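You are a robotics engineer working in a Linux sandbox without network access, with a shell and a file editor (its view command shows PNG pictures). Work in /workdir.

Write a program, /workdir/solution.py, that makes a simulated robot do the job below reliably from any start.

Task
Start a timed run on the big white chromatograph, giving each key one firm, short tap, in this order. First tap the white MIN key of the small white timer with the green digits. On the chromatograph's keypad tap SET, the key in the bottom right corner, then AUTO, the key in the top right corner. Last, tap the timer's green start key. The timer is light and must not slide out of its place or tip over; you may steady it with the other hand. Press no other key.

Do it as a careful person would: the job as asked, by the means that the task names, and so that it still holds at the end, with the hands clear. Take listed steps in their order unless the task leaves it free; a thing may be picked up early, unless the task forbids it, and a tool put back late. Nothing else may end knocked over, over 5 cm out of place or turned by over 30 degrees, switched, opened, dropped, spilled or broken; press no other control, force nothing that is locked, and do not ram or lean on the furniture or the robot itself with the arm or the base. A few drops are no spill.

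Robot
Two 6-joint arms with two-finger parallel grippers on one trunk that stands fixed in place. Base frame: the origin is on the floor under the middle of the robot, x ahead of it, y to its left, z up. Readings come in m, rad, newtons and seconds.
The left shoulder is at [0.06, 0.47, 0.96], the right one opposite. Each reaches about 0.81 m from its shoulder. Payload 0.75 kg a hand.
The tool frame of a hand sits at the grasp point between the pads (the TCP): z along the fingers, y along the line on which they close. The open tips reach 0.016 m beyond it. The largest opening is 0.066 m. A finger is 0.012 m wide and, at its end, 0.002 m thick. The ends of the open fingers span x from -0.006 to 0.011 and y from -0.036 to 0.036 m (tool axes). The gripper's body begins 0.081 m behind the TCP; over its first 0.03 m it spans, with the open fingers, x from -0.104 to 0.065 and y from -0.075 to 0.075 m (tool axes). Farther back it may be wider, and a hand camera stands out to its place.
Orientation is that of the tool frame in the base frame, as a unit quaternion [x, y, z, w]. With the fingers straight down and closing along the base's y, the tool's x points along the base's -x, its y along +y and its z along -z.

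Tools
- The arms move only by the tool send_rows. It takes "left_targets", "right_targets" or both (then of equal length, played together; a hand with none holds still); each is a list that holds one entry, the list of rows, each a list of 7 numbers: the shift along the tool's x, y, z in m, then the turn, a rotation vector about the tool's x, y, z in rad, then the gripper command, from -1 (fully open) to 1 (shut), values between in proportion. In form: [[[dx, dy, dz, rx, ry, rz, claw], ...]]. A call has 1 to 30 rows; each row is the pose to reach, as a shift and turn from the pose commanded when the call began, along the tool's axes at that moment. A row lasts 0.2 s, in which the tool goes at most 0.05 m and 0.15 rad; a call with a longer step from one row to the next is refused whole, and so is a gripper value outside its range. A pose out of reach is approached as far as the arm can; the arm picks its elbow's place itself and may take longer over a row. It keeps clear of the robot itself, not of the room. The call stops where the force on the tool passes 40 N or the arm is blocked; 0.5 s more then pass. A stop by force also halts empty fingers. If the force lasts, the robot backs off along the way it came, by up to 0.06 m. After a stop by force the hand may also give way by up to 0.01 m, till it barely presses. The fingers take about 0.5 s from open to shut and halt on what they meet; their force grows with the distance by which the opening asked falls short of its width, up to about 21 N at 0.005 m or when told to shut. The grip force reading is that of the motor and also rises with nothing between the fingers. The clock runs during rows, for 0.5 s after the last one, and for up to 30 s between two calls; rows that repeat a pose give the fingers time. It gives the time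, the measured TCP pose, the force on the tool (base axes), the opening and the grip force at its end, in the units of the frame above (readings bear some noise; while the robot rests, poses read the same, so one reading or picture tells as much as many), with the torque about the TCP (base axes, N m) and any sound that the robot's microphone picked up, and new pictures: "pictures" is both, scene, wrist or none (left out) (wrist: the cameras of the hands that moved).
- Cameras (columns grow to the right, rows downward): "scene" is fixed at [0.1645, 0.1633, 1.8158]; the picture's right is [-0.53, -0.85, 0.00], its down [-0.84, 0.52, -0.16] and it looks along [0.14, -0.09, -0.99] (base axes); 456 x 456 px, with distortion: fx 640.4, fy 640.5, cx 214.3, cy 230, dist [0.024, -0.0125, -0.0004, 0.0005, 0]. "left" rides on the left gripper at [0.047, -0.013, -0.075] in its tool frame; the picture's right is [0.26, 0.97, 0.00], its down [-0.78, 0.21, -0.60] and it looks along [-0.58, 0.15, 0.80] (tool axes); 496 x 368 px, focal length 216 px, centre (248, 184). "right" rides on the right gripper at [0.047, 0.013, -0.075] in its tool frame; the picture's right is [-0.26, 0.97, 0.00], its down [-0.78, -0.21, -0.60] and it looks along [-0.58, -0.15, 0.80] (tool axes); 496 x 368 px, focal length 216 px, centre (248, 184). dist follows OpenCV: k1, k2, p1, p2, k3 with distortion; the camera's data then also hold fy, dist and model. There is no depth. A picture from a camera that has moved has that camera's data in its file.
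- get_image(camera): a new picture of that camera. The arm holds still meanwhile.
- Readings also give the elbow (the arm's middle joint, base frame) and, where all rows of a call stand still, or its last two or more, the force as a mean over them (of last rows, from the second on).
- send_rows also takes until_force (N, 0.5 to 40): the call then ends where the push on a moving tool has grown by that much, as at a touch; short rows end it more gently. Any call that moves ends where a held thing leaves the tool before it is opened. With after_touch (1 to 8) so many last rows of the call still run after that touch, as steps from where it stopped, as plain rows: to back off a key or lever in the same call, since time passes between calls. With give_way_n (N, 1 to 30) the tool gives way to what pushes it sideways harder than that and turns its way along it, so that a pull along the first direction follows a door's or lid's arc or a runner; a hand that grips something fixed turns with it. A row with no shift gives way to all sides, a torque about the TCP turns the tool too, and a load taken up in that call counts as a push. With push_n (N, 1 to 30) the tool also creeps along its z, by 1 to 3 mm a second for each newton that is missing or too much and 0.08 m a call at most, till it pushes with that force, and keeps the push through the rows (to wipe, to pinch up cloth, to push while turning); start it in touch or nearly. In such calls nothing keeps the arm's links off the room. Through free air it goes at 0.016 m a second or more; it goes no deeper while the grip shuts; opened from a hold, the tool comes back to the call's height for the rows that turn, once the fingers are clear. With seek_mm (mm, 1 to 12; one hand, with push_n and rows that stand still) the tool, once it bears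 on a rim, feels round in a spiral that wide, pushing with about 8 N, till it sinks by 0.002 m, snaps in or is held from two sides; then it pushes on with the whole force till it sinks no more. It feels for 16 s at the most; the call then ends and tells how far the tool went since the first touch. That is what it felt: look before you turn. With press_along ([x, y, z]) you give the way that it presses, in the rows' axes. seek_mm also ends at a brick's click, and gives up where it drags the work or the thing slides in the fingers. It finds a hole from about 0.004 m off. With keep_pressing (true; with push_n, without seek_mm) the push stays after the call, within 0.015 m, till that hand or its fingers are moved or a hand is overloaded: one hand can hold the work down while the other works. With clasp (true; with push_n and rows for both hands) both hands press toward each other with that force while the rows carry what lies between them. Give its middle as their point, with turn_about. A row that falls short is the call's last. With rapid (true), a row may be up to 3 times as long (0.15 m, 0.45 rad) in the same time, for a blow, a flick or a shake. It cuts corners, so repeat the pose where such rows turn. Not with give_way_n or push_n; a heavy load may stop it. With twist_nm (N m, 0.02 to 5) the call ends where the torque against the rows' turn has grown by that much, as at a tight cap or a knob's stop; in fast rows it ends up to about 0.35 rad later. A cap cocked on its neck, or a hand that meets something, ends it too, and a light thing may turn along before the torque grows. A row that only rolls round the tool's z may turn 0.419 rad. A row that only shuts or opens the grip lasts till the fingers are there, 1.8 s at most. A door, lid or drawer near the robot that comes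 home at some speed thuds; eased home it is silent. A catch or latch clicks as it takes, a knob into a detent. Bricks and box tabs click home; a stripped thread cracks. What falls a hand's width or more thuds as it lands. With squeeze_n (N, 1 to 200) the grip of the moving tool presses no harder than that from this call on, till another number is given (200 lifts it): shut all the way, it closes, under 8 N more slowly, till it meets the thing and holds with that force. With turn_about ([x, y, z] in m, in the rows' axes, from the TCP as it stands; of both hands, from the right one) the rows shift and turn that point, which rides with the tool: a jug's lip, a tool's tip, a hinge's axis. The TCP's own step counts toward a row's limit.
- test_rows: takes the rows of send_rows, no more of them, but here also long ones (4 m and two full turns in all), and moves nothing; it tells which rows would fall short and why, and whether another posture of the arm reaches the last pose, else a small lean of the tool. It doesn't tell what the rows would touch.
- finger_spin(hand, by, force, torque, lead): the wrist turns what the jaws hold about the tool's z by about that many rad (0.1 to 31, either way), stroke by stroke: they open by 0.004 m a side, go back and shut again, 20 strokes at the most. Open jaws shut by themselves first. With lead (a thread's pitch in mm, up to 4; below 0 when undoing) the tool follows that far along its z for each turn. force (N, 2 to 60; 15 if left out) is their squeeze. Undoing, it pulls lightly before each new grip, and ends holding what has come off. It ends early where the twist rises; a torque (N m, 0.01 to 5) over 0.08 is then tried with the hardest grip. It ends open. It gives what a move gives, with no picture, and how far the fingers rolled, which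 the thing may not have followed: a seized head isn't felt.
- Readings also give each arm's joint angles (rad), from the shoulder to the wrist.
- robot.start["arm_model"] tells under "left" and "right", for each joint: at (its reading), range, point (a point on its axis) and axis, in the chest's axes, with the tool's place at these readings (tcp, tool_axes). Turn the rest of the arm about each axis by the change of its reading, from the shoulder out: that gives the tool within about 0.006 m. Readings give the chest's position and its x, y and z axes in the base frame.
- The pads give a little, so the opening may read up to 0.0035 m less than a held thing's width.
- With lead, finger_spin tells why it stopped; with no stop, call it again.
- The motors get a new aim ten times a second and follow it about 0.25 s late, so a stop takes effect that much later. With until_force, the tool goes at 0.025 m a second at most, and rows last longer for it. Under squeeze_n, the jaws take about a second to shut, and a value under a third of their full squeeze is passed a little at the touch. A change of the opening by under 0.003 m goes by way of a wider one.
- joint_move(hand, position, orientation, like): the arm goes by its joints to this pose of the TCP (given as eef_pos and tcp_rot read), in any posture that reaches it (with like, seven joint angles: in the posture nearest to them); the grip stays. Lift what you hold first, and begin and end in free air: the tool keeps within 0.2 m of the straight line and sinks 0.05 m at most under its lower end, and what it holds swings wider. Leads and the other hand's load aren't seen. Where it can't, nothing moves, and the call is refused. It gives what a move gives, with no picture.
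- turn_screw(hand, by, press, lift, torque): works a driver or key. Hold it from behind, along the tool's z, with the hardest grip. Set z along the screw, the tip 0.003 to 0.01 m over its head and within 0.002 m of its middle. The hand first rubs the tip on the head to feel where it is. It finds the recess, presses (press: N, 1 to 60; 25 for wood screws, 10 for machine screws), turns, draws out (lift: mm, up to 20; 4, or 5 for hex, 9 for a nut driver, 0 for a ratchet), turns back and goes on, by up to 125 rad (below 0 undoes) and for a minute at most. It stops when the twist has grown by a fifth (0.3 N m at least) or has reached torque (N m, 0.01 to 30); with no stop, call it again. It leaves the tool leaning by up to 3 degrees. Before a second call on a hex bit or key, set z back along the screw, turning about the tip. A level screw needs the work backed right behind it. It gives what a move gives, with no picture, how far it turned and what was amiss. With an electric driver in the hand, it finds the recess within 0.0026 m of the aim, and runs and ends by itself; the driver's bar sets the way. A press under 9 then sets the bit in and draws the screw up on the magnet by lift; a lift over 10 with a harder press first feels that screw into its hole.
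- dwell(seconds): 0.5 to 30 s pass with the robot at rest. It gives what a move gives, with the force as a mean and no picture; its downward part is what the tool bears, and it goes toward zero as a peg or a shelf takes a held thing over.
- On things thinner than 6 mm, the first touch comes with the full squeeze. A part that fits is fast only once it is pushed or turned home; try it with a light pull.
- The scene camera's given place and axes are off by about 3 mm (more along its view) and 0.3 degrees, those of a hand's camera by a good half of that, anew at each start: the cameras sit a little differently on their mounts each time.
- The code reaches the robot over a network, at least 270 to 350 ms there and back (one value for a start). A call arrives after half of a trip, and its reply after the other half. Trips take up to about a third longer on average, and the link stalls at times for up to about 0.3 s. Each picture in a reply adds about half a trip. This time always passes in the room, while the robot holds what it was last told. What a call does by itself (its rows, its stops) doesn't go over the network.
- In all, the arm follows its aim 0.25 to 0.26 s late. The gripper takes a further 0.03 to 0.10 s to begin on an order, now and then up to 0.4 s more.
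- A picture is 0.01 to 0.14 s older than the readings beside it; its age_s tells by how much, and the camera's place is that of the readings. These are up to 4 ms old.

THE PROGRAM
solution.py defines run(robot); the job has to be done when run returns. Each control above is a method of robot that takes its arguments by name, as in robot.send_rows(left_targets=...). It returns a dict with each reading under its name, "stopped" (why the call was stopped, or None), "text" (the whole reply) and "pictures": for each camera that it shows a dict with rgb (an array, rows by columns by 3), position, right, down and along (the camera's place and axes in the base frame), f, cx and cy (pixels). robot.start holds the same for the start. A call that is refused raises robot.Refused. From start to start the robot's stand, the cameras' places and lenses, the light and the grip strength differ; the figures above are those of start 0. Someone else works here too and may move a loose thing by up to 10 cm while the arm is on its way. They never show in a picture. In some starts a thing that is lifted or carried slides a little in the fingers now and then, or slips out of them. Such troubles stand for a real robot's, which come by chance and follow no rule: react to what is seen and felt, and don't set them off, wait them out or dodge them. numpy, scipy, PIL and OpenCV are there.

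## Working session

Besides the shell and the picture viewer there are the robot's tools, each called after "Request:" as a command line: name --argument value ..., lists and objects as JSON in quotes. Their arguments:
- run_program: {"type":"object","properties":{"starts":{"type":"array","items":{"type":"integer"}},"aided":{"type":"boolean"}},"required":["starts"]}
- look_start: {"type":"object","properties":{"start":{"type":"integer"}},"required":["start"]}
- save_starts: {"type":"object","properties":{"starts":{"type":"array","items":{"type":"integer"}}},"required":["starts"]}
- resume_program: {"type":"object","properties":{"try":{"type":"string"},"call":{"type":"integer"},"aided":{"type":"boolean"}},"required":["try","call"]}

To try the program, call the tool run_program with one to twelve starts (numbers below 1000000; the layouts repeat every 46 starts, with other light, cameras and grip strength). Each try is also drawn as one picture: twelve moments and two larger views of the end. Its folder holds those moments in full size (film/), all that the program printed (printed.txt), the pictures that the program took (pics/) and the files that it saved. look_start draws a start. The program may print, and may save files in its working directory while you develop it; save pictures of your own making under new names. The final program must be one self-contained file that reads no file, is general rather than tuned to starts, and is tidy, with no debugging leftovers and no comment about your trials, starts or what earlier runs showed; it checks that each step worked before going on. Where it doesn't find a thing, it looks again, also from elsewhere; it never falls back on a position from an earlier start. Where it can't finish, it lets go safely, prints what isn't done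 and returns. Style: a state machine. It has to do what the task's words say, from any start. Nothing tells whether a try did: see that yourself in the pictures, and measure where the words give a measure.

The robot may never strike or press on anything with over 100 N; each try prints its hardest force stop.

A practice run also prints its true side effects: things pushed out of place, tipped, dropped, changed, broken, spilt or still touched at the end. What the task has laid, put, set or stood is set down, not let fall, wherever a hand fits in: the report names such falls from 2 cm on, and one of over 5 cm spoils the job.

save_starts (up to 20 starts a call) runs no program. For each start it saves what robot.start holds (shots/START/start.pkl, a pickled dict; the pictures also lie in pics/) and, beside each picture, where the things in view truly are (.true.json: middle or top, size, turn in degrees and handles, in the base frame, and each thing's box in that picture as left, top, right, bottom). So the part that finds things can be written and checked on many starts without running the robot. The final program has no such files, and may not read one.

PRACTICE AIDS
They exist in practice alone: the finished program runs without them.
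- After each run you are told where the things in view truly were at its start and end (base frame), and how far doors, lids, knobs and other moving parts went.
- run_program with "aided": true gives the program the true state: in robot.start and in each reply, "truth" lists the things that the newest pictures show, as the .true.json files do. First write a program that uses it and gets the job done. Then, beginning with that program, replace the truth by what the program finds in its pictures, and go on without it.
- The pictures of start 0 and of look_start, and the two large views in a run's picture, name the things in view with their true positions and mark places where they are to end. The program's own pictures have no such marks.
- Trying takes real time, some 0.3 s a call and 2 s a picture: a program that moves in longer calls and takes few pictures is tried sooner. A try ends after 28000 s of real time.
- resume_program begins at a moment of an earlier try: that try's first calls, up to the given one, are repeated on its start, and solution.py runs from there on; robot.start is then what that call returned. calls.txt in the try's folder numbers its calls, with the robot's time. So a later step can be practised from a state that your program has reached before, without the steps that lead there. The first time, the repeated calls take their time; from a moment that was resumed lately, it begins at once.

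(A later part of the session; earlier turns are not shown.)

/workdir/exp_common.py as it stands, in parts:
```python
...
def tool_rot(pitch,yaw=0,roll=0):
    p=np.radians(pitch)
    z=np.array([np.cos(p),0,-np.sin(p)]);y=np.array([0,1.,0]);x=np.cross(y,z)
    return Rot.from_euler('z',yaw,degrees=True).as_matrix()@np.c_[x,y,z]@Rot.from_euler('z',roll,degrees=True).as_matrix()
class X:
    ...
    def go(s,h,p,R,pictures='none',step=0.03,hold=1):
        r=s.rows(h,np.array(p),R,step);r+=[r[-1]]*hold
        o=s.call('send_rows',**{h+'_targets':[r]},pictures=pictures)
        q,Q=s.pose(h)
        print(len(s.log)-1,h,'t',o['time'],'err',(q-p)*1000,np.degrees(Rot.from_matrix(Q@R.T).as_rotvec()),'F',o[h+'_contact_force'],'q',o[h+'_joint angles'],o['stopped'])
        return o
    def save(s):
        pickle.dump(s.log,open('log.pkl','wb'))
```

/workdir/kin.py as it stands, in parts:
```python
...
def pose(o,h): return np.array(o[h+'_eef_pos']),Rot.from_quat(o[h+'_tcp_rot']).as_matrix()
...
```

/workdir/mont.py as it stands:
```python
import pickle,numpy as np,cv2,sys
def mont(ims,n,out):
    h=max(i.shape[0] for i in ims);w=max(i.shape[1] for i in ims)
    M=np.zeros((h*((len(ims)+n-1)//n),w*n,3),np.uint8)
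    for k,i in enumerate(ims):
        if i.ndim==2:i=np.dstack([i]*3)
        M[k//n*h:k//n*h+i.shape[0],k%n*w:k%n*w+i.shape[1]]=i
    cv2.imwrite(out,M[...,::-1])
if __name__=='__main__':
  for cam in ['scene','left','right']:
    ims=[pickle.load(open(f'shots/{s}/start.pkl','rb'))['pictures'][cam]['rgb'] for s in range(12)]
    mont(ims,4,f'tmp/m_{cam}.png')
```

View /workdir/tmp/a.png

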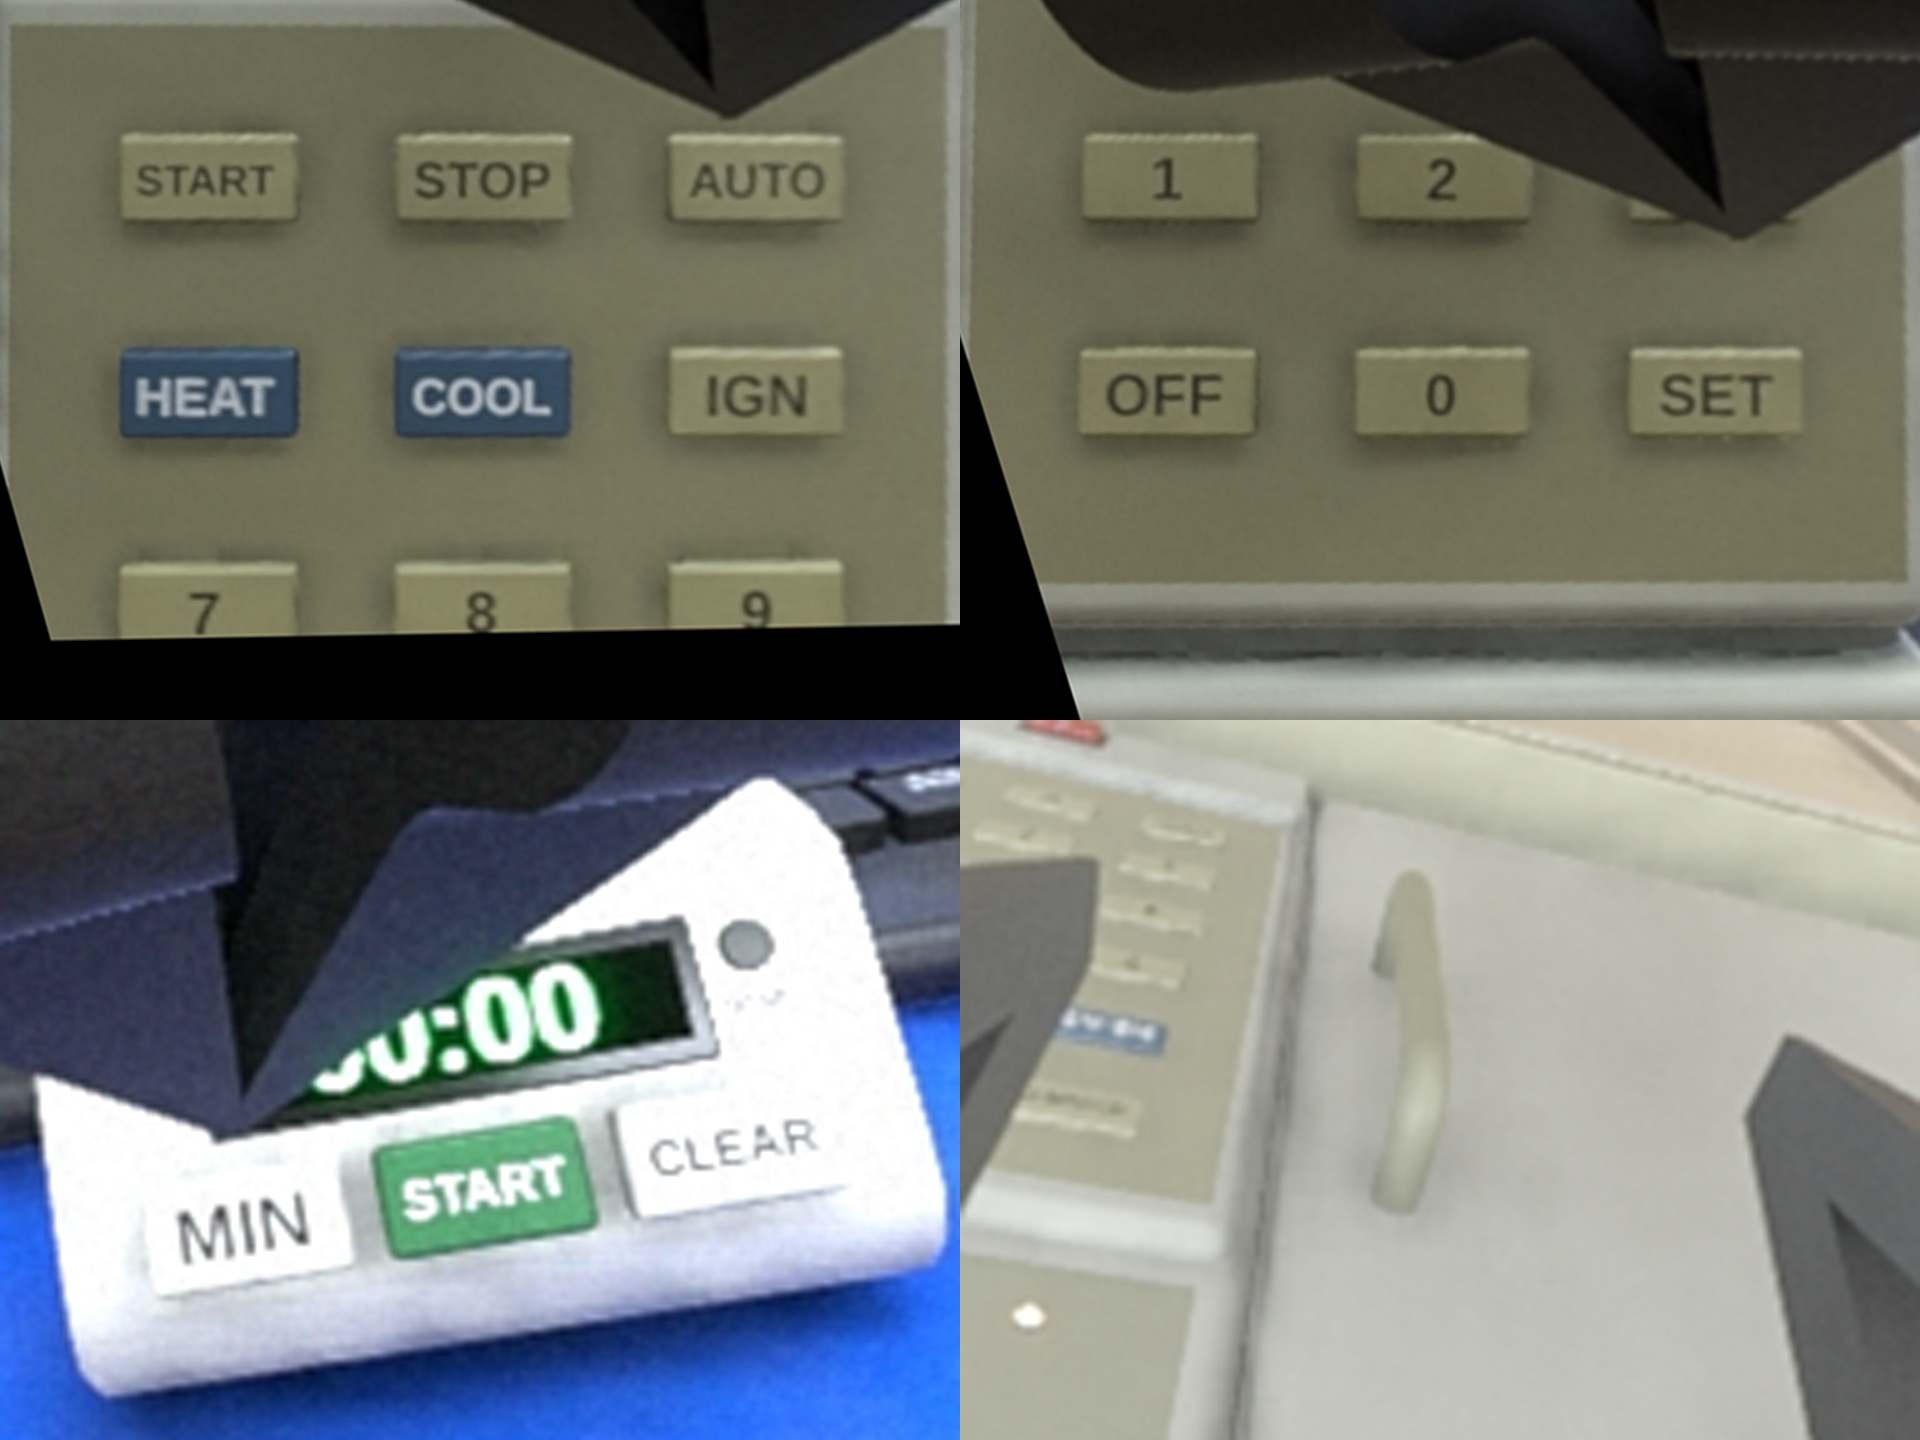

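```bash
cd /workdir; cat > fcal.py <<'E'
import pickle,numpy as np,cv2
from mont import mont
from kin import pose
from scipy.optimize import least_squares,minimize
from scipy.ndimage import map_coordinates as mc
np.set_printoptions(precision=2,suppress=True,linewidth=200)
V=[]
for s in range(20):
    d=pickle.load(open(f'shots/{s}/start.pkl','rb'))
    for h in ['left','right']:
        p=d['pictures'][h];t,R=pose(d,h)
        V.append(dict(h=h,s=s,c=R.T@(p['position']-t)*1000,A=R.T@np.c_[p['right'],p['down'],p['along']],g=cv2.GaussianBlur(p['rgb'].max(2).astype(np.float32),(0,0),0.7),rgb=p['rgb']))
for h in ['left','right']:
    c=np.mean([v['c'] for v in V if v['h']==h],0);A=np.mean([v['A'] for v in V if v['h']==h],0)
    print(h,c,np.std([v['c'] for v in V if v['h']==h],0));print(np.round(A.T,4).tolist())
    for v in V:
        if v['h']==h: v['c']=c;v['A']=A
def proj(v,P,d=0):
    q=(P-v['c']-d)@v['A'];return q[...,:2]/q[...,2:]*216.4+[247.5,183.5]
m=np.array([1,-1,1])
v=V[0]
for a,b in [((182.6,117.5),(320.4,153.5)),((181,138),(312,169))]:
    print(least_squares(lambda P:np.r_[proj(v,P*m)-a,proj(v,P)-b],[0,33,16.]).x)
def ray(v,px): return v['A']@np.r_[(np.array(px)-[247.5,183.5])/216.4,1]
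for a0,a1,b0,b1 in [((182.6,117.5),(155,122),(320.4,153.5),(347,166)),((181,138),(155,192),(312,169),(325,234))]:
    d=np.cross(np.cross(ray(v,a0),ray(v,a1))*m,np.cross(ray(v,b0),ray(v,b1)));print(d/-d[2])
def poly(g):
    no=np.array([g[0],33+g[1],g[2]]);ni=np.array([g[0],33,g[2]]);fi=np.array([g[3],33,g[4]])
    return [(no+15*np.array([g[5],g[6],-1]),no),(ni,fi),(fi,fi+15*np.array([g[7],g[8],-1]))]
def samples(g):
    P=[];T=[]
    for a,b in poly(g):
        for t in np.linspace(.2,.8,7): P.append(a+(b-a)*t);T.append((b-a)/np.linalg.norm(b-a))
    P=np.array(P);T=np.array(T)
    return np.r_[P,P*m],np.r_[T,-T*m]
def pn(v,g,d):
    P,T=samples(g);a=proj(v,P,d);t=proj(v,P+T,d)-a;t/=np.linalg.norm(t,axis=-1)[...,None]
    return a,np.stack([-t[...,1],t[...,0]],-1)
g=np.array([6,1.5,16,-6,16,.33,.33,-.33,0])
def S(v,a): return mc(v['g'],[a[...,1],a[...,0]],order=1)
G=np.mgrid[-6:6.1:1,-6:6.1:1,-7:7.1:1].reshape(3,-1).T
for it in range(6):
    for v in V:
        if it<3:
            a,n=pn(v,g,G[:,None]);v['d']=G[np.argmax(np.tanh(np.log((S(v,a+2*n)+10)/(S(v,a-2*n)+10))).sum(1))]
        a,n=pn(v,g,v['d']);ts=np.arange(-4,4.01,.1)
        q=a[:,None]+n[:,None]*ts[:,None];e=S(v,q+.7*n[:,None])-S(v,q-.7*n[:,None])
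        e=np.maximum(e-.5*e.max(1)[:,None],0)+1e-9
        v['e']=a+n*((e*ts).sum(1)/e.sum(1))[:,None];v['n']=n;v['w']=e.max(1)>8
    def res(x):
        D=x[9:].reshape(-1,3);P=samples(x[:9])[0]
        return np.concatenate([((proj(v,P,d)-v['e'])*v['n']).sum(1)*v['w']/.2 for v,d in zip(V,D)]+[D.ravel()/6,D.mean(0)*20])
    r=least_squares(res,np.r_[g,np.ravel([v['d'] for v in V])],loss='soft_l1',max_nfev=30)
    g=r.x[:9];D=r.x[9:].reshape(-1,3)
    for v,d in zip(V,D):v['d']=d
    print(np.round(g,3).tolist(),np.median(abs(r.fun))*.2,D.std(0),D[::2].mean(0),D[1::2].mean(0))
print(np.array([v['d']@v['A'] for v in V]).T)
ims=[]
for v in V[:8]:
    im=cv2.resize(v['rgb'][100:200,130:370],None,fx=4,fy=4,interpolation=cv2.INTER_CUBIC)
    for a in pn(v,g,v['d'])[0]: cv2.circle(im,tuple(((a+.5-[130,100])*4-.5).round().astype(int).tolist()),1,(255,0,0),-1)
    ims.append(im)
mont(ims[:4],2,'tmp/a.png')
E
python3 fcal.py
```

```text
left [ 47.11 -12.64 -74.8 ] [0.49 0.6  0.18]
[[0.2561, 0.9666, 0.0], [-0.7757, 0.2055, -0.5968], [-0.5768, 0.1528, 0.8024]]
right [ 47.17  12.52 -75.08] [0.47 0.46 0.11]
[[-0.2563, 0.9666, 0.0002], [-0.7755, -0.2055, -0.5971], [-0.5771, -0.1532, 0.8022]]
[11.51 29.57  8.43]
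[ 3.04 29.39  8.12]
[ 0.34 -0.01 -1.  ]
[-0.31  0.06 -1.  ]
[8.196, 3.816, 16.726, -0.718, 15.894, 0.218, 0.41, -0.576, 0.156] 0.13247498705917038 [1.47 1.18 1.6 ] [-0.24  0.03  0.29] [ 0.24 -0.36 -0.29]
[8.118, 3.504, 16.536, -1.137, 16.554, 0.213, 0.399, -0.323, 0.088] 0.0904259561703579 [1.47 1.17 1.61] [-0.22 -0.02  0.26] [ 0.22 -0.34 -0.26]
[8.132, 3.492, 16.519, -1.197, 16.538, 0.212, 0.401, -0.366, 0.101] 0.0867698959979522 [1.47 1.17 1.61] [-0.22 -0.02  0.26] [ 0.22 -0.34 -0.26]
[8.098, 3.611, 16.517, -1.199, 16.542, 0.217, 0.385, -0.365, 0.1] 0.08894788770179145 [1.47 1.17 1.61] [-0.22 -0.02  0.26] [ 0.22 -0.34 -0.26]
[8.103, 3.6, 16.517, -1.198, 16.542, 0.216, 0.387, -0.365, 0.1] 0.08870834431588953 [1.47 1.17 1.61] [-0.22 -0.02  0.26] [ 0.22 -0.34 -0.26]
[8.103, 3.6, 16.517, -1.198, 16.542, 0.216, 0.387, -0.365, 0.1] 0.0885565004056204 [1.47 1.17 1.61] [-0.22 -0.02  0.26] [ 0.22 -0.34 -0.26]
[[-0.96 -0.53  0.43  0.49  0.93  1.02 -0.52  0.98  0.78 -1.38  0.48 -1.39 -1.15  1.    2.22 -1.2  -0.3   1.19  1.82 -1.7   0.63 -0.07 -1.15 -1.92  0.13 -1.52  0.14  0.97 -0.77  0.78 -1.83 -1.14
   0.44 -1.18 -1.15  0.21 -1.29 -1.45 -0.34 -0.94]
 [ 0.03 -0.71 -1.31  1.54 -2.27 -0.99  1.38 -1.41  0.45  0.93 -0.36  0.01 -0.57 -0.88 -0.31  1.04  0.94 -0.67 -0.38  1.3   2.29  1.05  0.08 -0.77  0.44  0.01  0.29 -1.89  0.25  1.55  2.01 -0.45
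   0.38  1.31 -0.51 -0.04 -2.1   1.09 -0.44 -0.97]
 [-3.02  2.57 -1.36 -0.78  1.27 -0.7   2.23  0.07  0.31 -0.19 -0.32 -2.38 -0.5  -2.52  2.42 -2.25 -1.69 -2.12 -1.51  0.98  1.19 -1.31  4.86  3.5  -0.88  0.73 -1.26  0.76  1.52 -1.43  2.64 -1.81
   2.75 -0.02 -0.17  0.4   0.1   3.8  -1.86 -2.99]]
```

View /workdir/tmp/a.png

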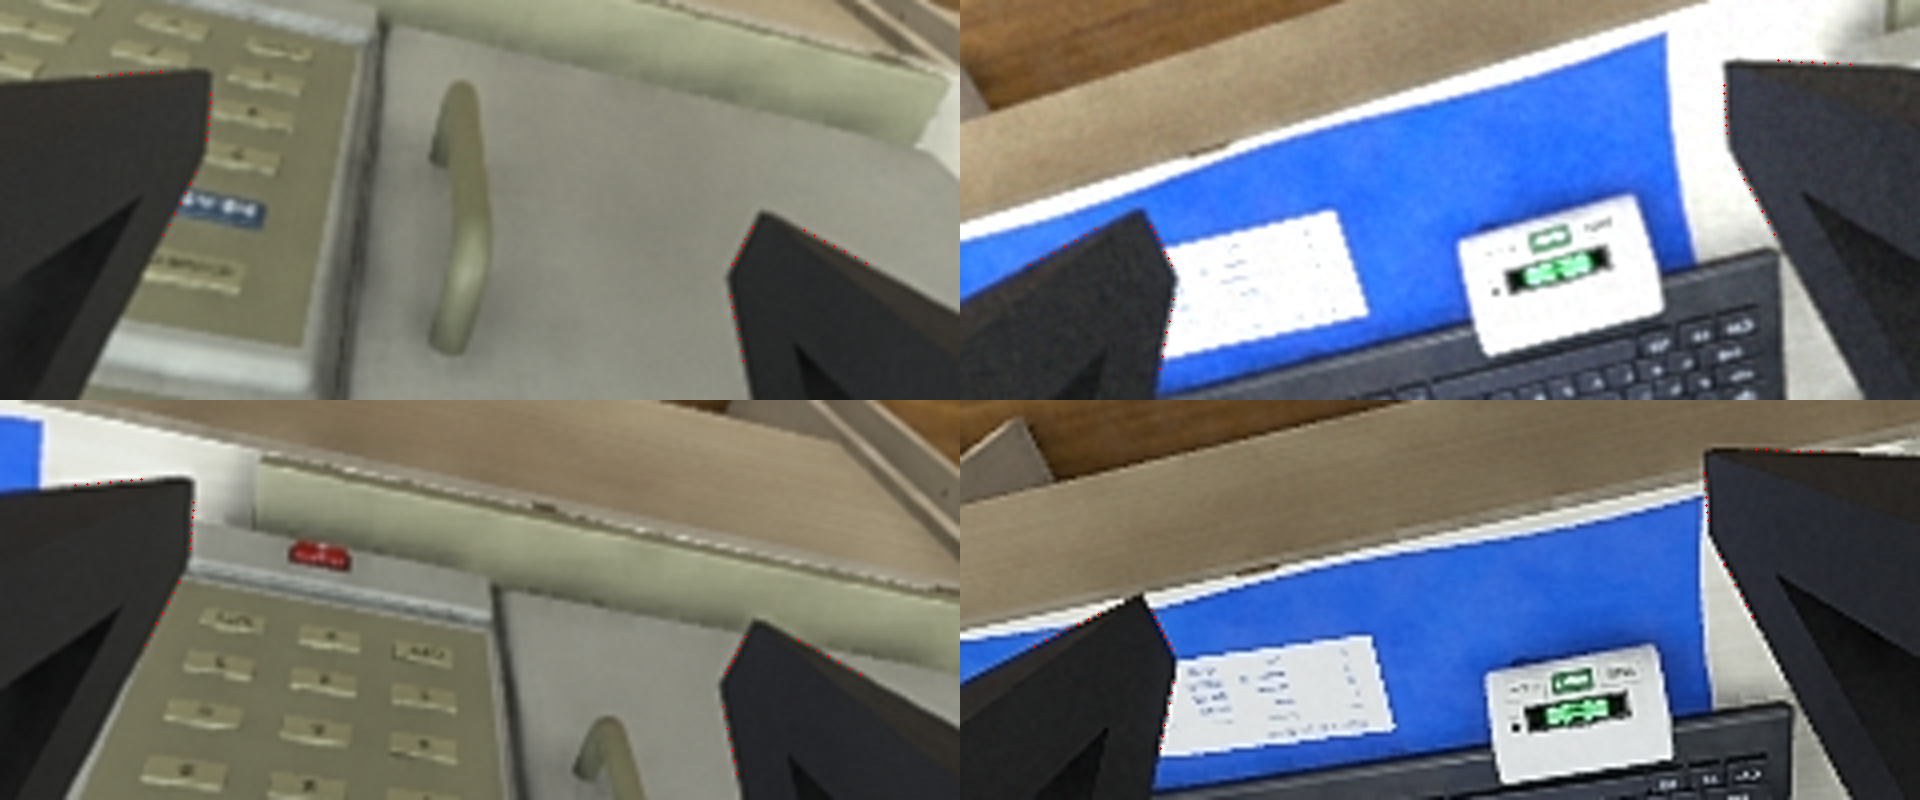

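Request:
save_starts --starts '[20,21,22,23,24,25,26,27,28,29,30,31,32,33,34,35,36,37,38,39]'

```text
shots/20: start.pkl, pics/000_scene.true.json, pics/000_right.true.json, pics/000_left.true.json
shots/21: start.pkl, pics/000_scene.true.json, pics/000_right.true.json, pics/000_left.true.json
shots/22: start.pkl, pics/000_scene.true.json, pics/000_right.true.json, pics/000_left.true.json
shots/23: start.pkl, pics/000_scene.true.json, pics/000_right.true.json, pics/000_left.true.json
shots/24: start.pkl, pics/000_scene.true.json, pics/000_right.true.json, pics/000_left.true.json
shots/25: start.pkl, pics/000_scene.true.json, pics/000_right.true.json, pics/000_left.true.json
shots/26: start.pkl, pics/000_scene.true.json, pics/000_right.true.json, pics/000_left.true.json
shots/27: start.pkl, pics/000_scene.true.json, pics/000_right.true.json, pics/000_left.true.json
shots/28: start.pkl, pics/000_scene.true.json, pics/000_right.true.json, pics/000_left.true.json
shots/29: start.pkl, pics/000_scene.true.json, pics/000_right.true.json, pics/000_left.true.json
shots/30: start.pkl, pics/000_scene.true.json, pics/000_right.true.json, pics/000_left.true.json
shots/31: start.pkl, pics/000_scene.true.json, pics/000_right.true.json, pics/000_left.true.json
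shots/32: start.pkl, pics/000_scene.true.json, pics/000_right.true.json, pics/000_left.true.json
shots/33: start.pkl, pics/000_scene.true.json, pics/000_right.true.json, pics/000_left.true.json
shots/34: start.pkl, pics/000_scene.true.json, pics/000_right.true.json, pics/000_left.true.json
shots/35: start.pkl, pics/000_scene.true.json, pics/000_right.true.json, pics/000_left.true.json
shots/36: start.pkl, pics/000_scene.true.json, pics/000_right.true.json, pics/000_left.true.json
shots/37: start.pkl, pics/000_scene.true.json, pics/000_right.true.json, pics/000_left.true.json
shots/38: start.pkl, pics/000_scene.true.json, pics/000_right.true.json, pics/000_left.true.json
shots/39: start.pkl, pics/000_scene.true.json, pics/000_right.true.json, pics/000_left.true.json
```

Request:
save_starts --starts '[40,41,42,43,44,45,46,47,48,1001,2002,3003,40004,50005,600006,700007,800008,900009,123456,654321]'

```text
shots/40: start.pkl, pics/000_scene.true.json, pics/000_right.true.json, pics/000_left.true.json
shots/41: start.pkl, pics/000_scene.true.json, pics/000_right.true.json, pics/000_left.true.json
shots/42: start.pkl, pics/000_scene.true.json, pics/000_right.true.json, pics/000_left.true.json
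shots/43: start.pkl, pics/000_scene.true.json, pics/000_right.true.json, pics/000_left.true.json
shots/44: start.pkl, pics/000_scene.true.json, pics/000_right.true.json, pics/000_left.true.json
shots/45: start.pkl, pics/000_scene.true.json, pics/000_right.true.json, pics/000_left.true.json
shots/46: start.pkl, pics/000_scene.true.json, pics/000_right.true.json, pics/000_left.true.json
shots/47: start.pkl, pics/000_scene.true.json, pics/000_right.true.json, pics/000_left.true.json
shots/48: start.pkl, pics/000_scene.true.json, pics/000_right.true.json, pics/000_left.true.json
shots/1001: start.pkl, pics/000_scene.true.json, pics/000_right.true.json, pics/000_left.true.json
shots/2002: start.pkl, pics/000_scene.true.json, pics/000_right.true.json, pics/000_left.true.json
shots/3003: start.pkl, pics/000_scene.true.json, pics/000_right.true.json, pics/000_left.true.json
shots/40004: start.pkl, pics/000_scene.true.json, pics/000_right.true.json, pics/000_left.true.json
shots/50005: start.pkl, pics/000_scene.true.json, pics/000_right.true.json, pics/000_left.true.json
shots/600006: start.pkl, pics/000_scene.true.json, pics/000_right.true.json, pics/000_left.true.json
shots/700007: start.pkl, pics/000_scene.true.json, pics/000_right.true.json, pics/000_left.true.json
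shots/800008: start.pkl, pics/000_scene.true.json, pics/000_right.true.json, pics/000_left.true.json
shots/900009: start.pkl, pics/000_scene.true.json, pics/000_right.true.json, pics/000_left.true.json
shots/123456: start.pkl, pics/000_scene.true.json, pics/000_right.true.json, pics/000_left.true.json
shots/654321: start.pkl, pics/000_scene.true.json, pics/000_right.true.json, pics/000_left.true.json
```

```bash
cd /workdir; cat > tr.py <<'E'
import json,pickle,numpy as np,glob,sys,os
from kin import pose
np.set_printoptions(precision=2,suppress=True,linewidth=200)
for s in sorted(map(int,os.listdir('shots')))[20:]:
    T={}
    for f in glob.glob(f'shots/{s}/pics/*.true.json'):
        for t in json.load(open(f))['things']: T[t['name']]=t
    d=pickle.load(open(f'shots/{s}/start.pkl','rb'))
    g=lambda n:(T[n]['centre'],T[n].get('axis')[1]) if n in T else None
    p=d['pictures'];t,R=pose(d,'left')
    print(s,g('timer min key'),g('auto key on the white chromatograph'),np.array(d['left_eef_pos']),np.array(d['right_eef_pos']),p['scene']['f'],p['scene'].get('model'),p['left']['f'],p['right']['f'],(R.T@(p['left']['position']-t)*1000).round())
E
python3 tr.py
```

```text
20 ([0.501, -0.05, 0.738], 0.0) ([0.432, 0.138, 1.017], 0.0) [0.29 0.21 1.12] [ 0.28 -0.07  1.12] 640.4 radial 216.4 216.4 [ 47. -12. -75.]
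21 ([0.501, 0.0, 0.738], 0.0) ([0.432, 0.188, 1.017], 0.0) [0.32 0.27 1.12] [ 0.3  -0.47  1.16] 640.4 radial 216.4 216.4 [ 47. -13. -75.]
22 ([0.551, -0.05, 0.738], 0.0) ([0.482, 0.138, 1.017], 0.0) [0.31 0.17 1.12] [ 0.28 -0.06  1.12] 640.4 radial 216.4 216.4 [ 48. -12. -75.]
23 ([0.501, -0.05, 0.738], 0.0) ([0.432, 0.138, 1.017], 0.0) [0.31 0.17 1.12] [ 0.3  -0.47  1.16] 421.6 radial 216.4 216.4 [ 47. -12. -75.]
24 ([0.551, -0.05, 0.738], 0.0) ([0.482, 0.138, 1.017], 0.0) [0.29 0.21 1.12] [ 0.29 -0.04  1.12] 640.4 radial 216.4 216.4 [ 47. -12. -75.]
25 ([0.501, -0.05, 0.738], 0.0) ([0.432, 0.138, 1.017], 0.0) [0.31 0.18 1.12] [ 0.28 -0.07  1.12] 640.4 radial 216.4 216.4 [ 47. -13. -75.]
26 ([0.501, -0.05, 0.738], 0.0) ([0.432, 0.138, 1.017], 0.0) [0.29 0.21 1.12] [ 0.28 -0.08  1.12] 640.4 radial 216.4 216.4 [ 48. -13. -74.]
27 ([0.501, -0.05, 0.738], 0.0) ([0.432, 0.138, 1.017], 0.0) [0.33 0.26 1.12] [ 0.28 -0.09  1.12] 640.4 radial 216.4 216.4 [ 48. -12. -75.]
28 ([0.501, -0.05, 0.738], 0.0) ([0.432, 0.138, 1.017], 0.0) [0.33 0.26 1.12] [ 0.28 -0.09  1.12] 640.4 radial 216.4 216.4 [ 46. -12. -75.]
29 ([0.501, -0.05, 0.738], 0.0) ([0.432, 0.138, 1.017], 0.0) [0.33 0.26 1.12] [ 0.29 -0.05  1.12] 640.4 radial 216.4 216.4 [ 47. -13. -75.]
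30 ([0.501, -0.05, 0.738], 0.0) ([0.432, 0.138, 1.017], 0.0) [0.33 0.26 1.12] [ 0.3  -0.47  1.16] 356.0 radial 216.4 216.4 [ 48. -12. -75.]
31 ([0.501, -0.05, 0.738], 0.0) ([0.432, 0.138, 1.017], 0.0) [0.31 0.18 1.14] [ 0.28 -0.09  1.12] 640.4 radial 216.4 216.4 [ 46. -13. -75.]
32 ([0.501, -0.05, 0.738], 0.0) ([0.432, 0.138, 1.017], 0.0) [0.3  0.19 1.12] [ 0.28 -0.06  1.12] 640.4 radial 216.4 216.4 [ 48. -12. -74.]
33 ([0.501, -0.05, 0.738], 0.0) ([0.432, 0.138, 1.017], 0.0) [0.3  0.2  1.12] [ 0.29 -0.04  1.12] 640.4 radial 216.4 216.4 [ 47. -12. -75.]
34 ([0.501, -0.05, 0.738], 0.0) ([0.432, 0.138, 1.017], 0.0) [0.3  0.19 1.12] [ 0.29 -0.05  1.12] 640.4 radial 216.4 216.4 [ 47. -12. -75.]
35 ([0.501, -0.05, 0.738], 0.0) ([0.432, 0.138, 1.017], 0.0) [0.3  0.18 1.12] [ 0.28 -0.08  1.12] 640.4 radial 216.4 216.4 [ 48. -13. -75.]
36 ([0.501, -0.05, 0.738], 0.0) ([0.432, 0.138, 1.017], 0.0) [0.31 0.18 1.12] [ 0.28 -0.09  1.12] 640.4 radial 216.4 216.4 [ 48. -13. -75.]
37 ([0.501, -0.05, 0.738], 0.0) ([0.432, 0.138, 1.017], 0.0) [0.31 0.17 1.12] [ 0.3  -0.47  1.16] 640.4 radial 216.4 216.4 [ 48. -13. -75.]
38 ([0.501, -0.05, 0.738], 0.0) ([0.432, 0.138, 1.017], 0.0) [0.31 0.18 1.12] [ 0.28 -0.09  1.12] 640.4 radial 216.4 216.4 [ 48. -13. -75.]
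39 ([0.501, -0.05, 0.738], 0.0) ([0.432, 0.138, 1.017], 0.0) [0.28 0.22 1.17] [ 0.28 -0.08  1.12] 640.4 radial 216.4 216.4 [ 47. -13. -75.]
40 ([0.501, -0.05, 0.738], 0.0) ([0.432, 0.138, 1.017], 0.0) [0.31 0.18 1.12] [ 0.28 -0.08  1.12] 640.4 radial 216.4 216.4 [ 46. -12. -75.]
41 ([0.501, -0.05, 0.738], 0.0) ([0.432, 0.138, 1.017], 0.0) [0.31 0.18 1.12] [ 0.28 -0.07  1.12] 640.4 radial 216.4 216.4 [ 46. -13. -75.]
42 ([0.501, -0.05, 0.738], 0.0) ([0.432, 0.138, 1.017], 0.0) [0.29 0.21 1.12] [ 0.28 -0.07  1.12] 640.4 radial 216.4 216.4 [ 47. -12. -75.]
43 ([0.501, -0.05, 0.738], 0.0) ([0.432, 0.138, 1.017], 0.0) [0.31 0.18 1.12] [ 0.28 -0.07  1.12] 640.4 radial 216.4 216.4 [ 47. -13. -75.]
44 ([0.501, -0.05, 0.738], 0.0) ([0.432, 0.138, 1.017], 0.0) [0.32 0.26 1.12] [ 0.28 -0.09  1.12] 640.4 radial 216.4 216.4 [ 48. -12. -75.]
45 ([0.501, -0.05, 0.738], 0.0) ([0.432, 0.138, 1.017], 0.0) [0.31 0.17 1.12] [ 0.28 -0.08  1.14] 604.7 radial 216.4 216.4 [ 47. -12. -75.]
46 ([0.501, 0.0, 0.738], 0.0) ([0.432, 0.188, 1.017], 0.0) [0.29 0.21 1.12] [ 0.3  -0.47  1.16] 640.4 radial 216.4 216.4 [ 48. -12. -75.]
47 ([0.551, -0.05, 0.738], 0.0) ([0.482, 0.138, 1.017], 0.0) [0.29 0.2  1.12] [ 0.29 -0.05  1.12] 640.4 radial 216.4 216.4 [ 47. -13. -75.]
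48 ([0.501, -0.05, 0.738], 0.0) ([0.432, 0.138, 1.017], 0.0) [0.32 0.26 1.12] [ 0.28 -0.06  1.12] 640.4 radial 216.4 216.4 [ 48. -12. -74.]
1001 ([0.501, -0.05, 0.738], 0.0) ([0.432, 0.138, 1.017], 0.0) [0.28 0.21 1.12] [ 0.3  -0.47  1.16] 640.4 radial 216.4 216.4 [ 47. -13. -75.]
2002 ([0.551, -0.05, 0.738], 0.0) ([0.482, 0.138, 1.017], 0.0) [0.3  0.19 1.12] [ 0.28 -0.09  1.12] 640.4 radial 216.4 216.4 [ 47. -12. -75.]
3003 ([0.551, -0.05, 0.738], 0.0) ([0.482, 0.138, 1.017], 0.0) [0.31 0.17 1.12] [ 0.28 -0.09  1.12] 640.4 radial 216.4 216.4 [ 47. -12. -75.]
40004 ([0.501, -0.05, 0.738], 0.0) ([0.432, 0.138, 1.017], 0.0) [0.3  0.18 1.12] [ 0.3  -0.47  1.16] 411.1 radial 216.4 216.4 [ 47. -12. -74.]
50005 ([0.501, 0.0, 0.738], 0.0) ([0.432, 0.188, 1.017], 0.0) [0.34 0.32 1.12] [ 0.29 -0.04  1.12] 640.4 radial 216.4 216.4 [ 47. -13. -75.]
123456 ([0.501, -0.05, 0.738], 0.0) ([0.432, 0.138, 1.017], 0.0) [0.3  0.19 1.12] [ 0.28 -0.07  1.12] 640.4 radial 216.4 216.4 [ 47. -11. -75.]
600006 ([0.501, -0.05, 0.738], 0.0) ([0.432, 0.138, 1.017], 0.0) [0.3  0.2  1.12] [ 0.28 -0.06  1.12] 640.4 radial 216.4 216.4 [ 47. -13. -75.]
654321 ([0.501, -0.05, 0.738], 0.0) ([0.432, 0.138, 1.017], 0.0) [0.3  0.18 1.12] [ 0.28 -0.08  1.12] 640.4 radial 216.4 216.4 [ 47. -13. -75.]
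700007 ([0.501, -0.05, 0.738], 0.0) ([0.432, 0.138, 1.017], 0.0) [0.3  0.2  1.15] [ 0.28 -0.07  1.12] 640.4 radial 216.4 216.4 [ 47. -13. -75.]
800008 ([0.551, -0.05, 0.738], 0.0) ([0.482, 0.138, 1.017], 0.0) [0.31 0.18 1.12] [ 0.28 -0.09  1.12] 640.4 radial 216.4 216.4 [ 47. -12. -75.]
900009 ([0.551, -0.05, 0.738], 0.0) ([0.482, 0.138, 1.017], 0.0) [0.28 0.22 1.12] [ 0.28 -0.06  1.12] 640.4 radial 216.4 216.4 [ 47. -13. -75.]
```

```bash
cd /workdir; cat > e3.py <<'E'
TIP=np.array([-0.002,0,0.016])
class Y(X):
    def __init__(s,r):
        super().__init__(r);s.cmd={h:X.pose(s,h) for h in ('left','right')}
    def rows(s,h,p,R,step=0.03):
        p0,R0=s.cmd[h];s.cmd[h]=(p,R)
        d=R0.T@(p-p0);w=Rot.from_matrix(R0.T@R).as_rotvec()
        n=int(max(2,np.ceil(np.linalg.norm(d)/step),np.ceil(np.linalg.norm(w)/0.12)))
        return [[*map(float,d*(i+1)/n),*map(float,w*(i+1)/n),s.grip[h]] for i in range(n)]
def run(robot):
    x=Y(robot)
    try:
        S=np.array(x.T['auto key on the white chromatograph']['handles'][0])
        M=np.array(x.T['timer min key']['handles'][0])
        R=tool_rot(55,15);d=tool_rot(60,10)[:,2]
        x.go('right',M+[0,-0.03,0]-d*0.16-R@TIP,R,'wrist')
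        for n in ('timer min key','timer start key'):
            x.grip['right']=-1
            for s in (0.07,0.04,0.022):
                x.go('right',np.array(x.T[n]['handles'][0])-d*s-R@TIP,R,'wrist',hold=2)
                x.grip['right']=1
        x.go('right',M+[-0.12,-0.1,0.2],R)
        R=tool_rot(22,-12);d=tool_rot(10,-12)[:,2]
        p,Q=x.pose('left')
        x.go('left',[0.27,p[1],p[2]],Q)
        x.go('left',S+[-0.13,0.06,-0.02],R,'wrist')
        x.grip['left']=1
        for n,K in (('set',S-[0,0,0.18]),('auto',S)):
            for s in (0.075,0.04,0.02,0.075):
                x.go('left',K-d*s-R@TIP,R,'wrist')
    finally: x.save()
E
cat exp_common.py e3.py > solution.py
```

```text
(no output)
```

Request:
run_program --starts '[0,2,3,5,7,8,9,10]' --aided true

```text
start 0: the program ran to its end; ended at 37 s after 18 calls; force stops 0; side effects: none; picture: runs/007_start0/film.png
truly, at the start (base frame, m): timer min key middle [0.501, 0.0, 0.738], slid to -0.0 (shut 0.0, open 0.002); set key on the white chromatograph middle [0.432, 0.188, 0.837], slid to -0.0 (shut 0.0, open 0.002); auto key on the white chromatograph middle [0.432, 0.188, 1.017], slid to -0.0 (shut 0.0, open 0.002); timer start key middle [0.501, -0.03, 0.738], slid to -0.0 (shut 0.0, open 0.002); start key on the white chromatograph middle [0.432, 0.28, 1.017], slid to -0.0 (shut 0.0, open 0.002); stop key on the white chromatograph middle [0.432, 0.234, 1.017], slid to -0.0 (shut 0.0, open 0.002); heat key on the white chromatograph middle [0.432, 0.28, 0.981], slid to -0.0 (shut 0.0, open 0.002); cool key on the white chromatograph middle [0.432, 0.234, 0.981], slid to -0.0 (shut 0.0, open 0.002); wash vial middle [0.505, 0.2, 1.223], turned -91.0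 degrees; seven key on the white chromatograph middle [0.432, 0.28, 0.945], slid to -0.0 (shut 0.0, open 0.002); sampler carousel middle [0.54, 0.235, 1.214], turned to 0.0 degrees (shut 0.0, open 360.0); ignite key on the white chromatograph middle [0.432, 0.188, 0.981], slid to -0.0 (shut 0.0, open 0.002); eight key on the white chromatograph middle [0.432, 0.234, 0.945], slid to -0.0 (shut 0.0, open 0.002); four key on the white chromatograph middle [0.432, 0.28, 0.909], slid to -0.0 (shut 0.0, open 0.002); nine key on the white chromatograph middle [0.432, 0.188, 0.945], slid to -0.0 (shut 0.0, open 0.002); five key on the white chromatograph middle [0.432, 0.234, 0.909], slid to -0.0 (shut 0.0, open 0.002)
truly, at the end (base frame, m): timer min key middle [0.501, 0.0, 0.738], slid to -0.0 (shut 0.0, open 0.002); set key on the white chromatograph middle [0.432, 0.188, 0.837], slid to -0.0 (shut 0.0, open 0.002); auto key on the white chromatograph middle [0.432, 0.188, 1.017], slid to -0.0 (shut 0.0, open 0.002); timer start key middle [0.501, -0.03, 0.738], slid to -0.0 (shut 0.0, open 0.002); stop key on the white chromatograph middle [0.432, 0.234, 1.017], slid to -0.0 (shut 0.0, open 0.002); ignite key on the white chromatograph middle [0.432, 0.188, 0.981], slid to -0.0 (shut 0.0, open 0.002); cool key on the white chromatograph middle [0.432, 0.234, 0.981], slid to -0.0 (shut 0.0, open 0.002); start key on the white chromatograph middle [0.432, 0.28, 1.017], slid to -0.0 (shut 0.0, open 0.002); nine key on the white chromatograph middle [0.432, 0.188, 0.945], slid to -0.0 (shut 0.0, open 0.002); eight key on the white chromatograph middle [0.432, 0.234, 0.945], slid to -0.0 (shut 0.0, open 0.002); heat key on the white chromatograph middle [0.432, 0.28,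 0.981], slid to -0.0 (shut 0.0, open 0.002); seven key on the white chromatograph middle [0.432, 0.28, 0.945], slid to -0.0 (shut 0.0, open 0.002); six key on the white chromatograph middle [0.432, 0.188, 0.909], slid to -0.0 (shut 0.0, open 0.002); five key on the white chromatograph middle [0.432, 0.234, 0.909], slid to -0.0 (shut 0.0, open 0.002); four key on the white chromatograph middle [0.432, 0.28, 0.909], slid to -0.0 (shut 0.0, open 0.002); three key on the white chromatograph middle [0.432, 0.188, 0.873], slid to -0.0 (shut 0.0, open 0.002)
truly, parts that move: timer min key slides from 0 (shut) to 2 (open) mm: -0 at the start, -0 to -0 on the way, -0 at the end; set key on the white chromatograph slides from 0 (shut) to 2 (open) mm: -0 at the start, -0 to -0 on the way, -0 at the end; auto key on the white chromatograph slides from 0 (shut) to 2 (open) mm: -0 at the start, -0 to -0 on the way, -0 at the end; timer start key slides from 0 (shut) to 2 (open) mm: -0 at the start, -0 to -0 on the way, -0 at the end; start key on the white chromatograph slides from 0 (shut) to 2 (open) mm: -0 at the start, -0 to -0 on the way, -0 at the end; stop key on the white chromatograph slides from 0 (shut) to 2 (open) mm: -0 at the start, -0 to -0 on the way, -0 at the end; heat key on the white chromatograph slides from 0 (shut) to 2 (open) mm: -0 at the start, -0 to -0 on the way, -0 at the end; cool key on the white chromatograph slides from 0 (shut) to 2 (open) mm: -0 at the start, -0 to -0 on the way, -0 at the end
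 0.485, 0.0, 1.553, -0.637, 0.73, 1.173] None
2 right t 5.0 err [-1.8847  0.077   4.8189] [ 0.1139  0.1553 -0.1365] F [-10.9, -16.1, 4.7] q [0.993, 0.791, 0.0, 1.3, -0.651, 0.681, 1.171] None
3 right t 6.8 err [-1.7568  0.5722  4.2997] [ 0.2222  0.1695 -0.1023] F [-10.4, -15.7, 6.2] q [0.97, 0.873, 0.0, 1.236, -0.654, 0.653, 1.164] None
4 right t 8.7 err [-2.3201  0.4094  3.6882] [ 0.399   0.1928 -0.2849] F [-12.9, -16.2, 5.7] q [0.96, 0.925, 0.0, 1.19, -0.656, 0.642, 1.164] None
5 right t 10.6 err [ -3.2847  -2.023  -16.1811] [-1.1055  1.0909 -0.1212] F [11.4, 17.8, -7.8] q [0.958, 0.756, 0.0, 1.44, -0.702, 0.599, 1.215] None
6 right t 12.4 err [-2.4568 -0.2278  3.7997] [ 0.1975  0.3112 -0.4712] F [-10.8, -13.6, 6.1] q [0.937, 0.798, 0.0, 1.388, -0.707, 0.581, 1.211] None
7 right t 14.3 err [-1.4201  0.9094  5.2882] [ 0.3637 -0.0671 -0.0629] F [-5.9, -7.4, 6.3] q [0.925, 0.848, 0.0, 1.346, -0.721, 0.56, 1.21] None
8 right t 16.9 err [ 0.9  0.9 -8.1] [-0.401   0.453  -0.1656] F [9.1, 13.5, -4.5] q [1.021, 0.265, 0.0, 1.785, -0.627, 0.738, 1.157] None
9 left t 18.6 err [ 3.7 -1.2 -2.6] [ 0.2296  0.4581 -0.    ] F [10.8, -5.4, 7.9] q [0.578, -0.297, 0.0, 1.59, 0.002, 1.862, 0.574] None
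10 left t 21.9 err [ 0.7 -0.3  4. ] [-0.3444 -0.239   0.1502] F [3.2, 1.3, 5.9] q [1.253, -0.328, 0.0, 2.578, -1.576, 0.932, 2.152] None
11 left t 24.3 err [0.2902 1.2034 0.637 ] [ 0.0791  0.1321 -0.0061] F [-4.3, 6.8, 8.1] q [1.141, 0.368, 0.0, 2.494, -2.093, 1.03, 2.878] None
12 left t 26.0 err [0.8751 2.0698 3.7147] [-0.1015 -0.3598  0.1898] F [-5.1, 6.2, 7.2] q [1.037, 0.414, 0.0, 2.414, -2.185, 0.995, 2.866] None
13 left t 27.6 err [0.9094 1.6648 2.7877] [-0.1015 -0.3598  0.1898] F [-5.5, 6.1, 6.0] q [0.986, 0.449, 0.0, 2.36, -2.229, 0.969, 2.859] None
14 left t 29.3 err [ 2.0902  0.9034 -7.463 ] [ 1.308   0.2585 -0.1611] F [5.8, -7.9, -11.5] q [1.136, 0.398, 0.0, 2.482, -2.098, 1.031, 2.873] None
15 left t 31.8 err [ 0.6902  2.1034 -8.263 ] [1.5955 0.2926 0.4509] F [1.6, -1.5, -9.3] q [1.141, -0.206, 0.0, 2.353, -1.532, 0.85, 1.976] None
16 left t 33.4 err [-1.5249  2.9698  1.0147] [ 0.1677 -0.2282  0.2259] F [-7.5, 7.9, 0.5] q [1.042, -0.152, 0.0, 2.293, -1.602, 0.761, 2.002] None
17 left t 35.1 err [-2.1906  2.5648  0.4877] [ 0.2415 -0.1405  0.1248] F [-8.5, 8.1, 0.0] q [0.993, -0.101, 0.0, 2.253, -1.644, 0.719, 2.019] None
18 left t 36.7 err [ 2.4902 -1.9966 -5.163 ] [ 0.6483  0.0723 -0.0346] F [7.6, -10.8, -3.1] q [1.138, -0.202, 0.0, 2.34, -1.536, 0.84, 1.979] None

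start 2: the program ran to its end; ended at 36 s after 18 calls; force stops 0; side effects: none; picture: runs/007_start2/film.png
truly, at the start (base frame, m): timer min key middle [0.501, -0.05, 0.738], slid to -0.0 (shut 0.0, open 0.002); set key on the white chromatograph middle [0.432, 0.138, 0.837], slid to -0.0 (shut 0.0, open 0.002); auto key on the white chromatograph middle [0.432, 0.138, 1.017], slid to -0.0 (shut 0.0, open 0.002); timer start key middle [0.501, -0.08, 0.738], slid to -0.0 (shut 0.0, open 0.002); start key on the white chromatograph middle [0.432, 0.23, 1.017], slid to -0.0 (shut 0.0, open 0.002); stop key on the white chromatograph middle [0.432, 0.184, 1.017], slid to -0.0 (shut 0.0, open 0.002); heat key on the white chromatograph middle [0.432, 0.23, 0.981], slid to -0.0 (shut 0.0, open 0.002); cool key on the white chromatograph middle [0.432, 0.184, 0.981], slid to -0.0 (shut 0.0, open 0.002); ignite key on the white chromatograph middle [0.432, 0.138, 0.981], slid to -0.0 (shut 0.0, open 0.002); seven key on the white chromatograph middle [0.432, 0.23, 0.945], slid to -0.0 (shut 0.0, open 0.002); eight key on the white chromatograph middle [0.432, 0.184, 0.945], slid to -0.0 (shut 0.0, open 0.002); nine key on the white chromatograph middle [0.432, 0.138, 0.945], slid to -0.0 (shut 0.0, open 0.002); wash vial middle [0.505, 0.15, 1.223], turned -91.0 degrees; four key on the white chromatograph middle [0.432, 0.23, 0.909], slid to -0.0 (shut 0.0, open 0.002); five key on the white chromatograph middle [0.432, 0.184, 0.909], slid to -0.0 (shut 0.0, open 0.002); six key on the white chromatograph middle [0.432, 0.138, 0.909], slid to -0.0 (shut 0.0, open 0.002)
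truly, at the end (base frame, m): timer min key middle [0.501, -0.05, 0.738], slid to -0.0 (shut 0.0, open 0.002); set key on the white chromatograph middle [0.432, 0.138, 0.837], slid to -0.0 (shut 0.0, open 0.002); auto key on the white chromatograph middle [0.432, 0.138, 1.017], slid to -0.0 (shut 0.0, open 0.002); timer start key middle [0.501, -0.08, 0.738], slid to -0.0 (shut 0.0, open 0.002); stop key on the white chromatograph middle [0.432, 0.184, 1.017], slid to -0.0 (shut 0.0, open 0.002); ignite key on the white chromatograph middle [0.432, 0.138, 0.981], slid to -0.0 (shut 0.0, open 0.002); cool key on the white chromatograph middle [0.432, 0.184, 0.981], slid to -0.0 (shut 0.0, open 0.002); start key on the white chromatograph middle [0.432, 0.23, 1.017], slid to -0.0 (shut 0.0, open 0.002); heat key on the white chromatograph middle [0.432, 0.23, 0.981], slid to -0.0 (shut 0.0, open 0.002); nine key on the white chromatograph middle [0.432, 0.138, 0.945], slid to -0.0 (shut 0.0, open 0.002); eight key on the white chromatograph middle [0.432, 0.184, 0.945], slid to -0.0 (shut 0.0, open 0.002); seven key on the white chromatograph middle [0.432, 0.23, 0.945], slid to -0.0 (shut 0.0, open 0.002); six key on the white chromatograph middle [0.432, 0.138, 0.909], slid to -0.0 (shut 0.0, open 0.002); five key on the white chromatograph middle [0.432, 0.184, 0.909], slid to -0.0 (shut 0.0, open 0.002); four key on the white chromatograph middle [0.432, 0.23, 0.909], slid to -0.0 (shut 0.0, open 0.002); three key on the white chromatograph middle [0.432, 0.138, 0.873], slid to -0.0 (shut 0.0, open 0.002)
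truly, parts that move: timer min key slides from 0 (shut) to 2 (open) mm: -0 at the start, -0 to -0 on the way, -0 at the end; set key on the white chromatograph slides from 0 (shut) to 2 (open) mm: -0 at the start, -0 to -0 on the way, -0 at the end; auto key on the white chromatograph slides from 0 (shut) to 2 (open) mm: -0 at the start, -0 to -0 on the way, -0 at the end; timer start key slides from 0 (shut) to 2 (open) mm: -0 at the start, -0 to -0 on the way, -0 at the end; start key on the white chromatograph slides from 0 (shut) to 2 (open) mm: -0 at the start, -0 to -0 on the way, -0 at the end; stop key on the white chromatograph slides from 0 (shut) to 2 (open) mm: -0 at the start, -0 to -0 on the way, -0 at the end; heat key on the white chromatograph slides from 0 (shut) to 2 (open) mm: -0 at the start, -0 to -0 on the way, -0 at the end; cool key on the white chromatograph slides from 0 (shut) to 2 (open) mm: -0 at the start, -0 to -0 on the way, -0 at the end
0, 1.758, -0.686, 0.63, 1.194] None
2 right t 4.9 err [-1.9847 -1.823   3.8189] [-0.0144  0.0281 -0.0668] F [-9.9, -12.1, 5.1] q [0.934, 0.668, 0.0, 1.545, -0.744, 0.557, 1.241] None
3 right t 6.7 err [-1.8568 -0.0278  4.5997] [ 0.0539  0.0372 -0.2835] F [-10.0, -12.0, 6.2] q [0.915, 0.754, 0.0, 1.48, -0.761, 0.532, 1.253] None
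4 right t 8.5 err [-1.7201 -1.0906  3.1882] [-0.0886  0.0184 -0.2093] F [-10.9, -12.0, 6.5] q [0.901, 0.806, 0.0, 1.442, -0.773, 0.515, 1.255] None
5 right t 10.3 err [ -2.4847  -1.523  -13.0811] [-1.2153  0.8215 -0.0418] F [10.5, 14.7, -7.1] q [0.895, 0.648, 0.0, 1.648, -0.801, 0.494, 1.279] None
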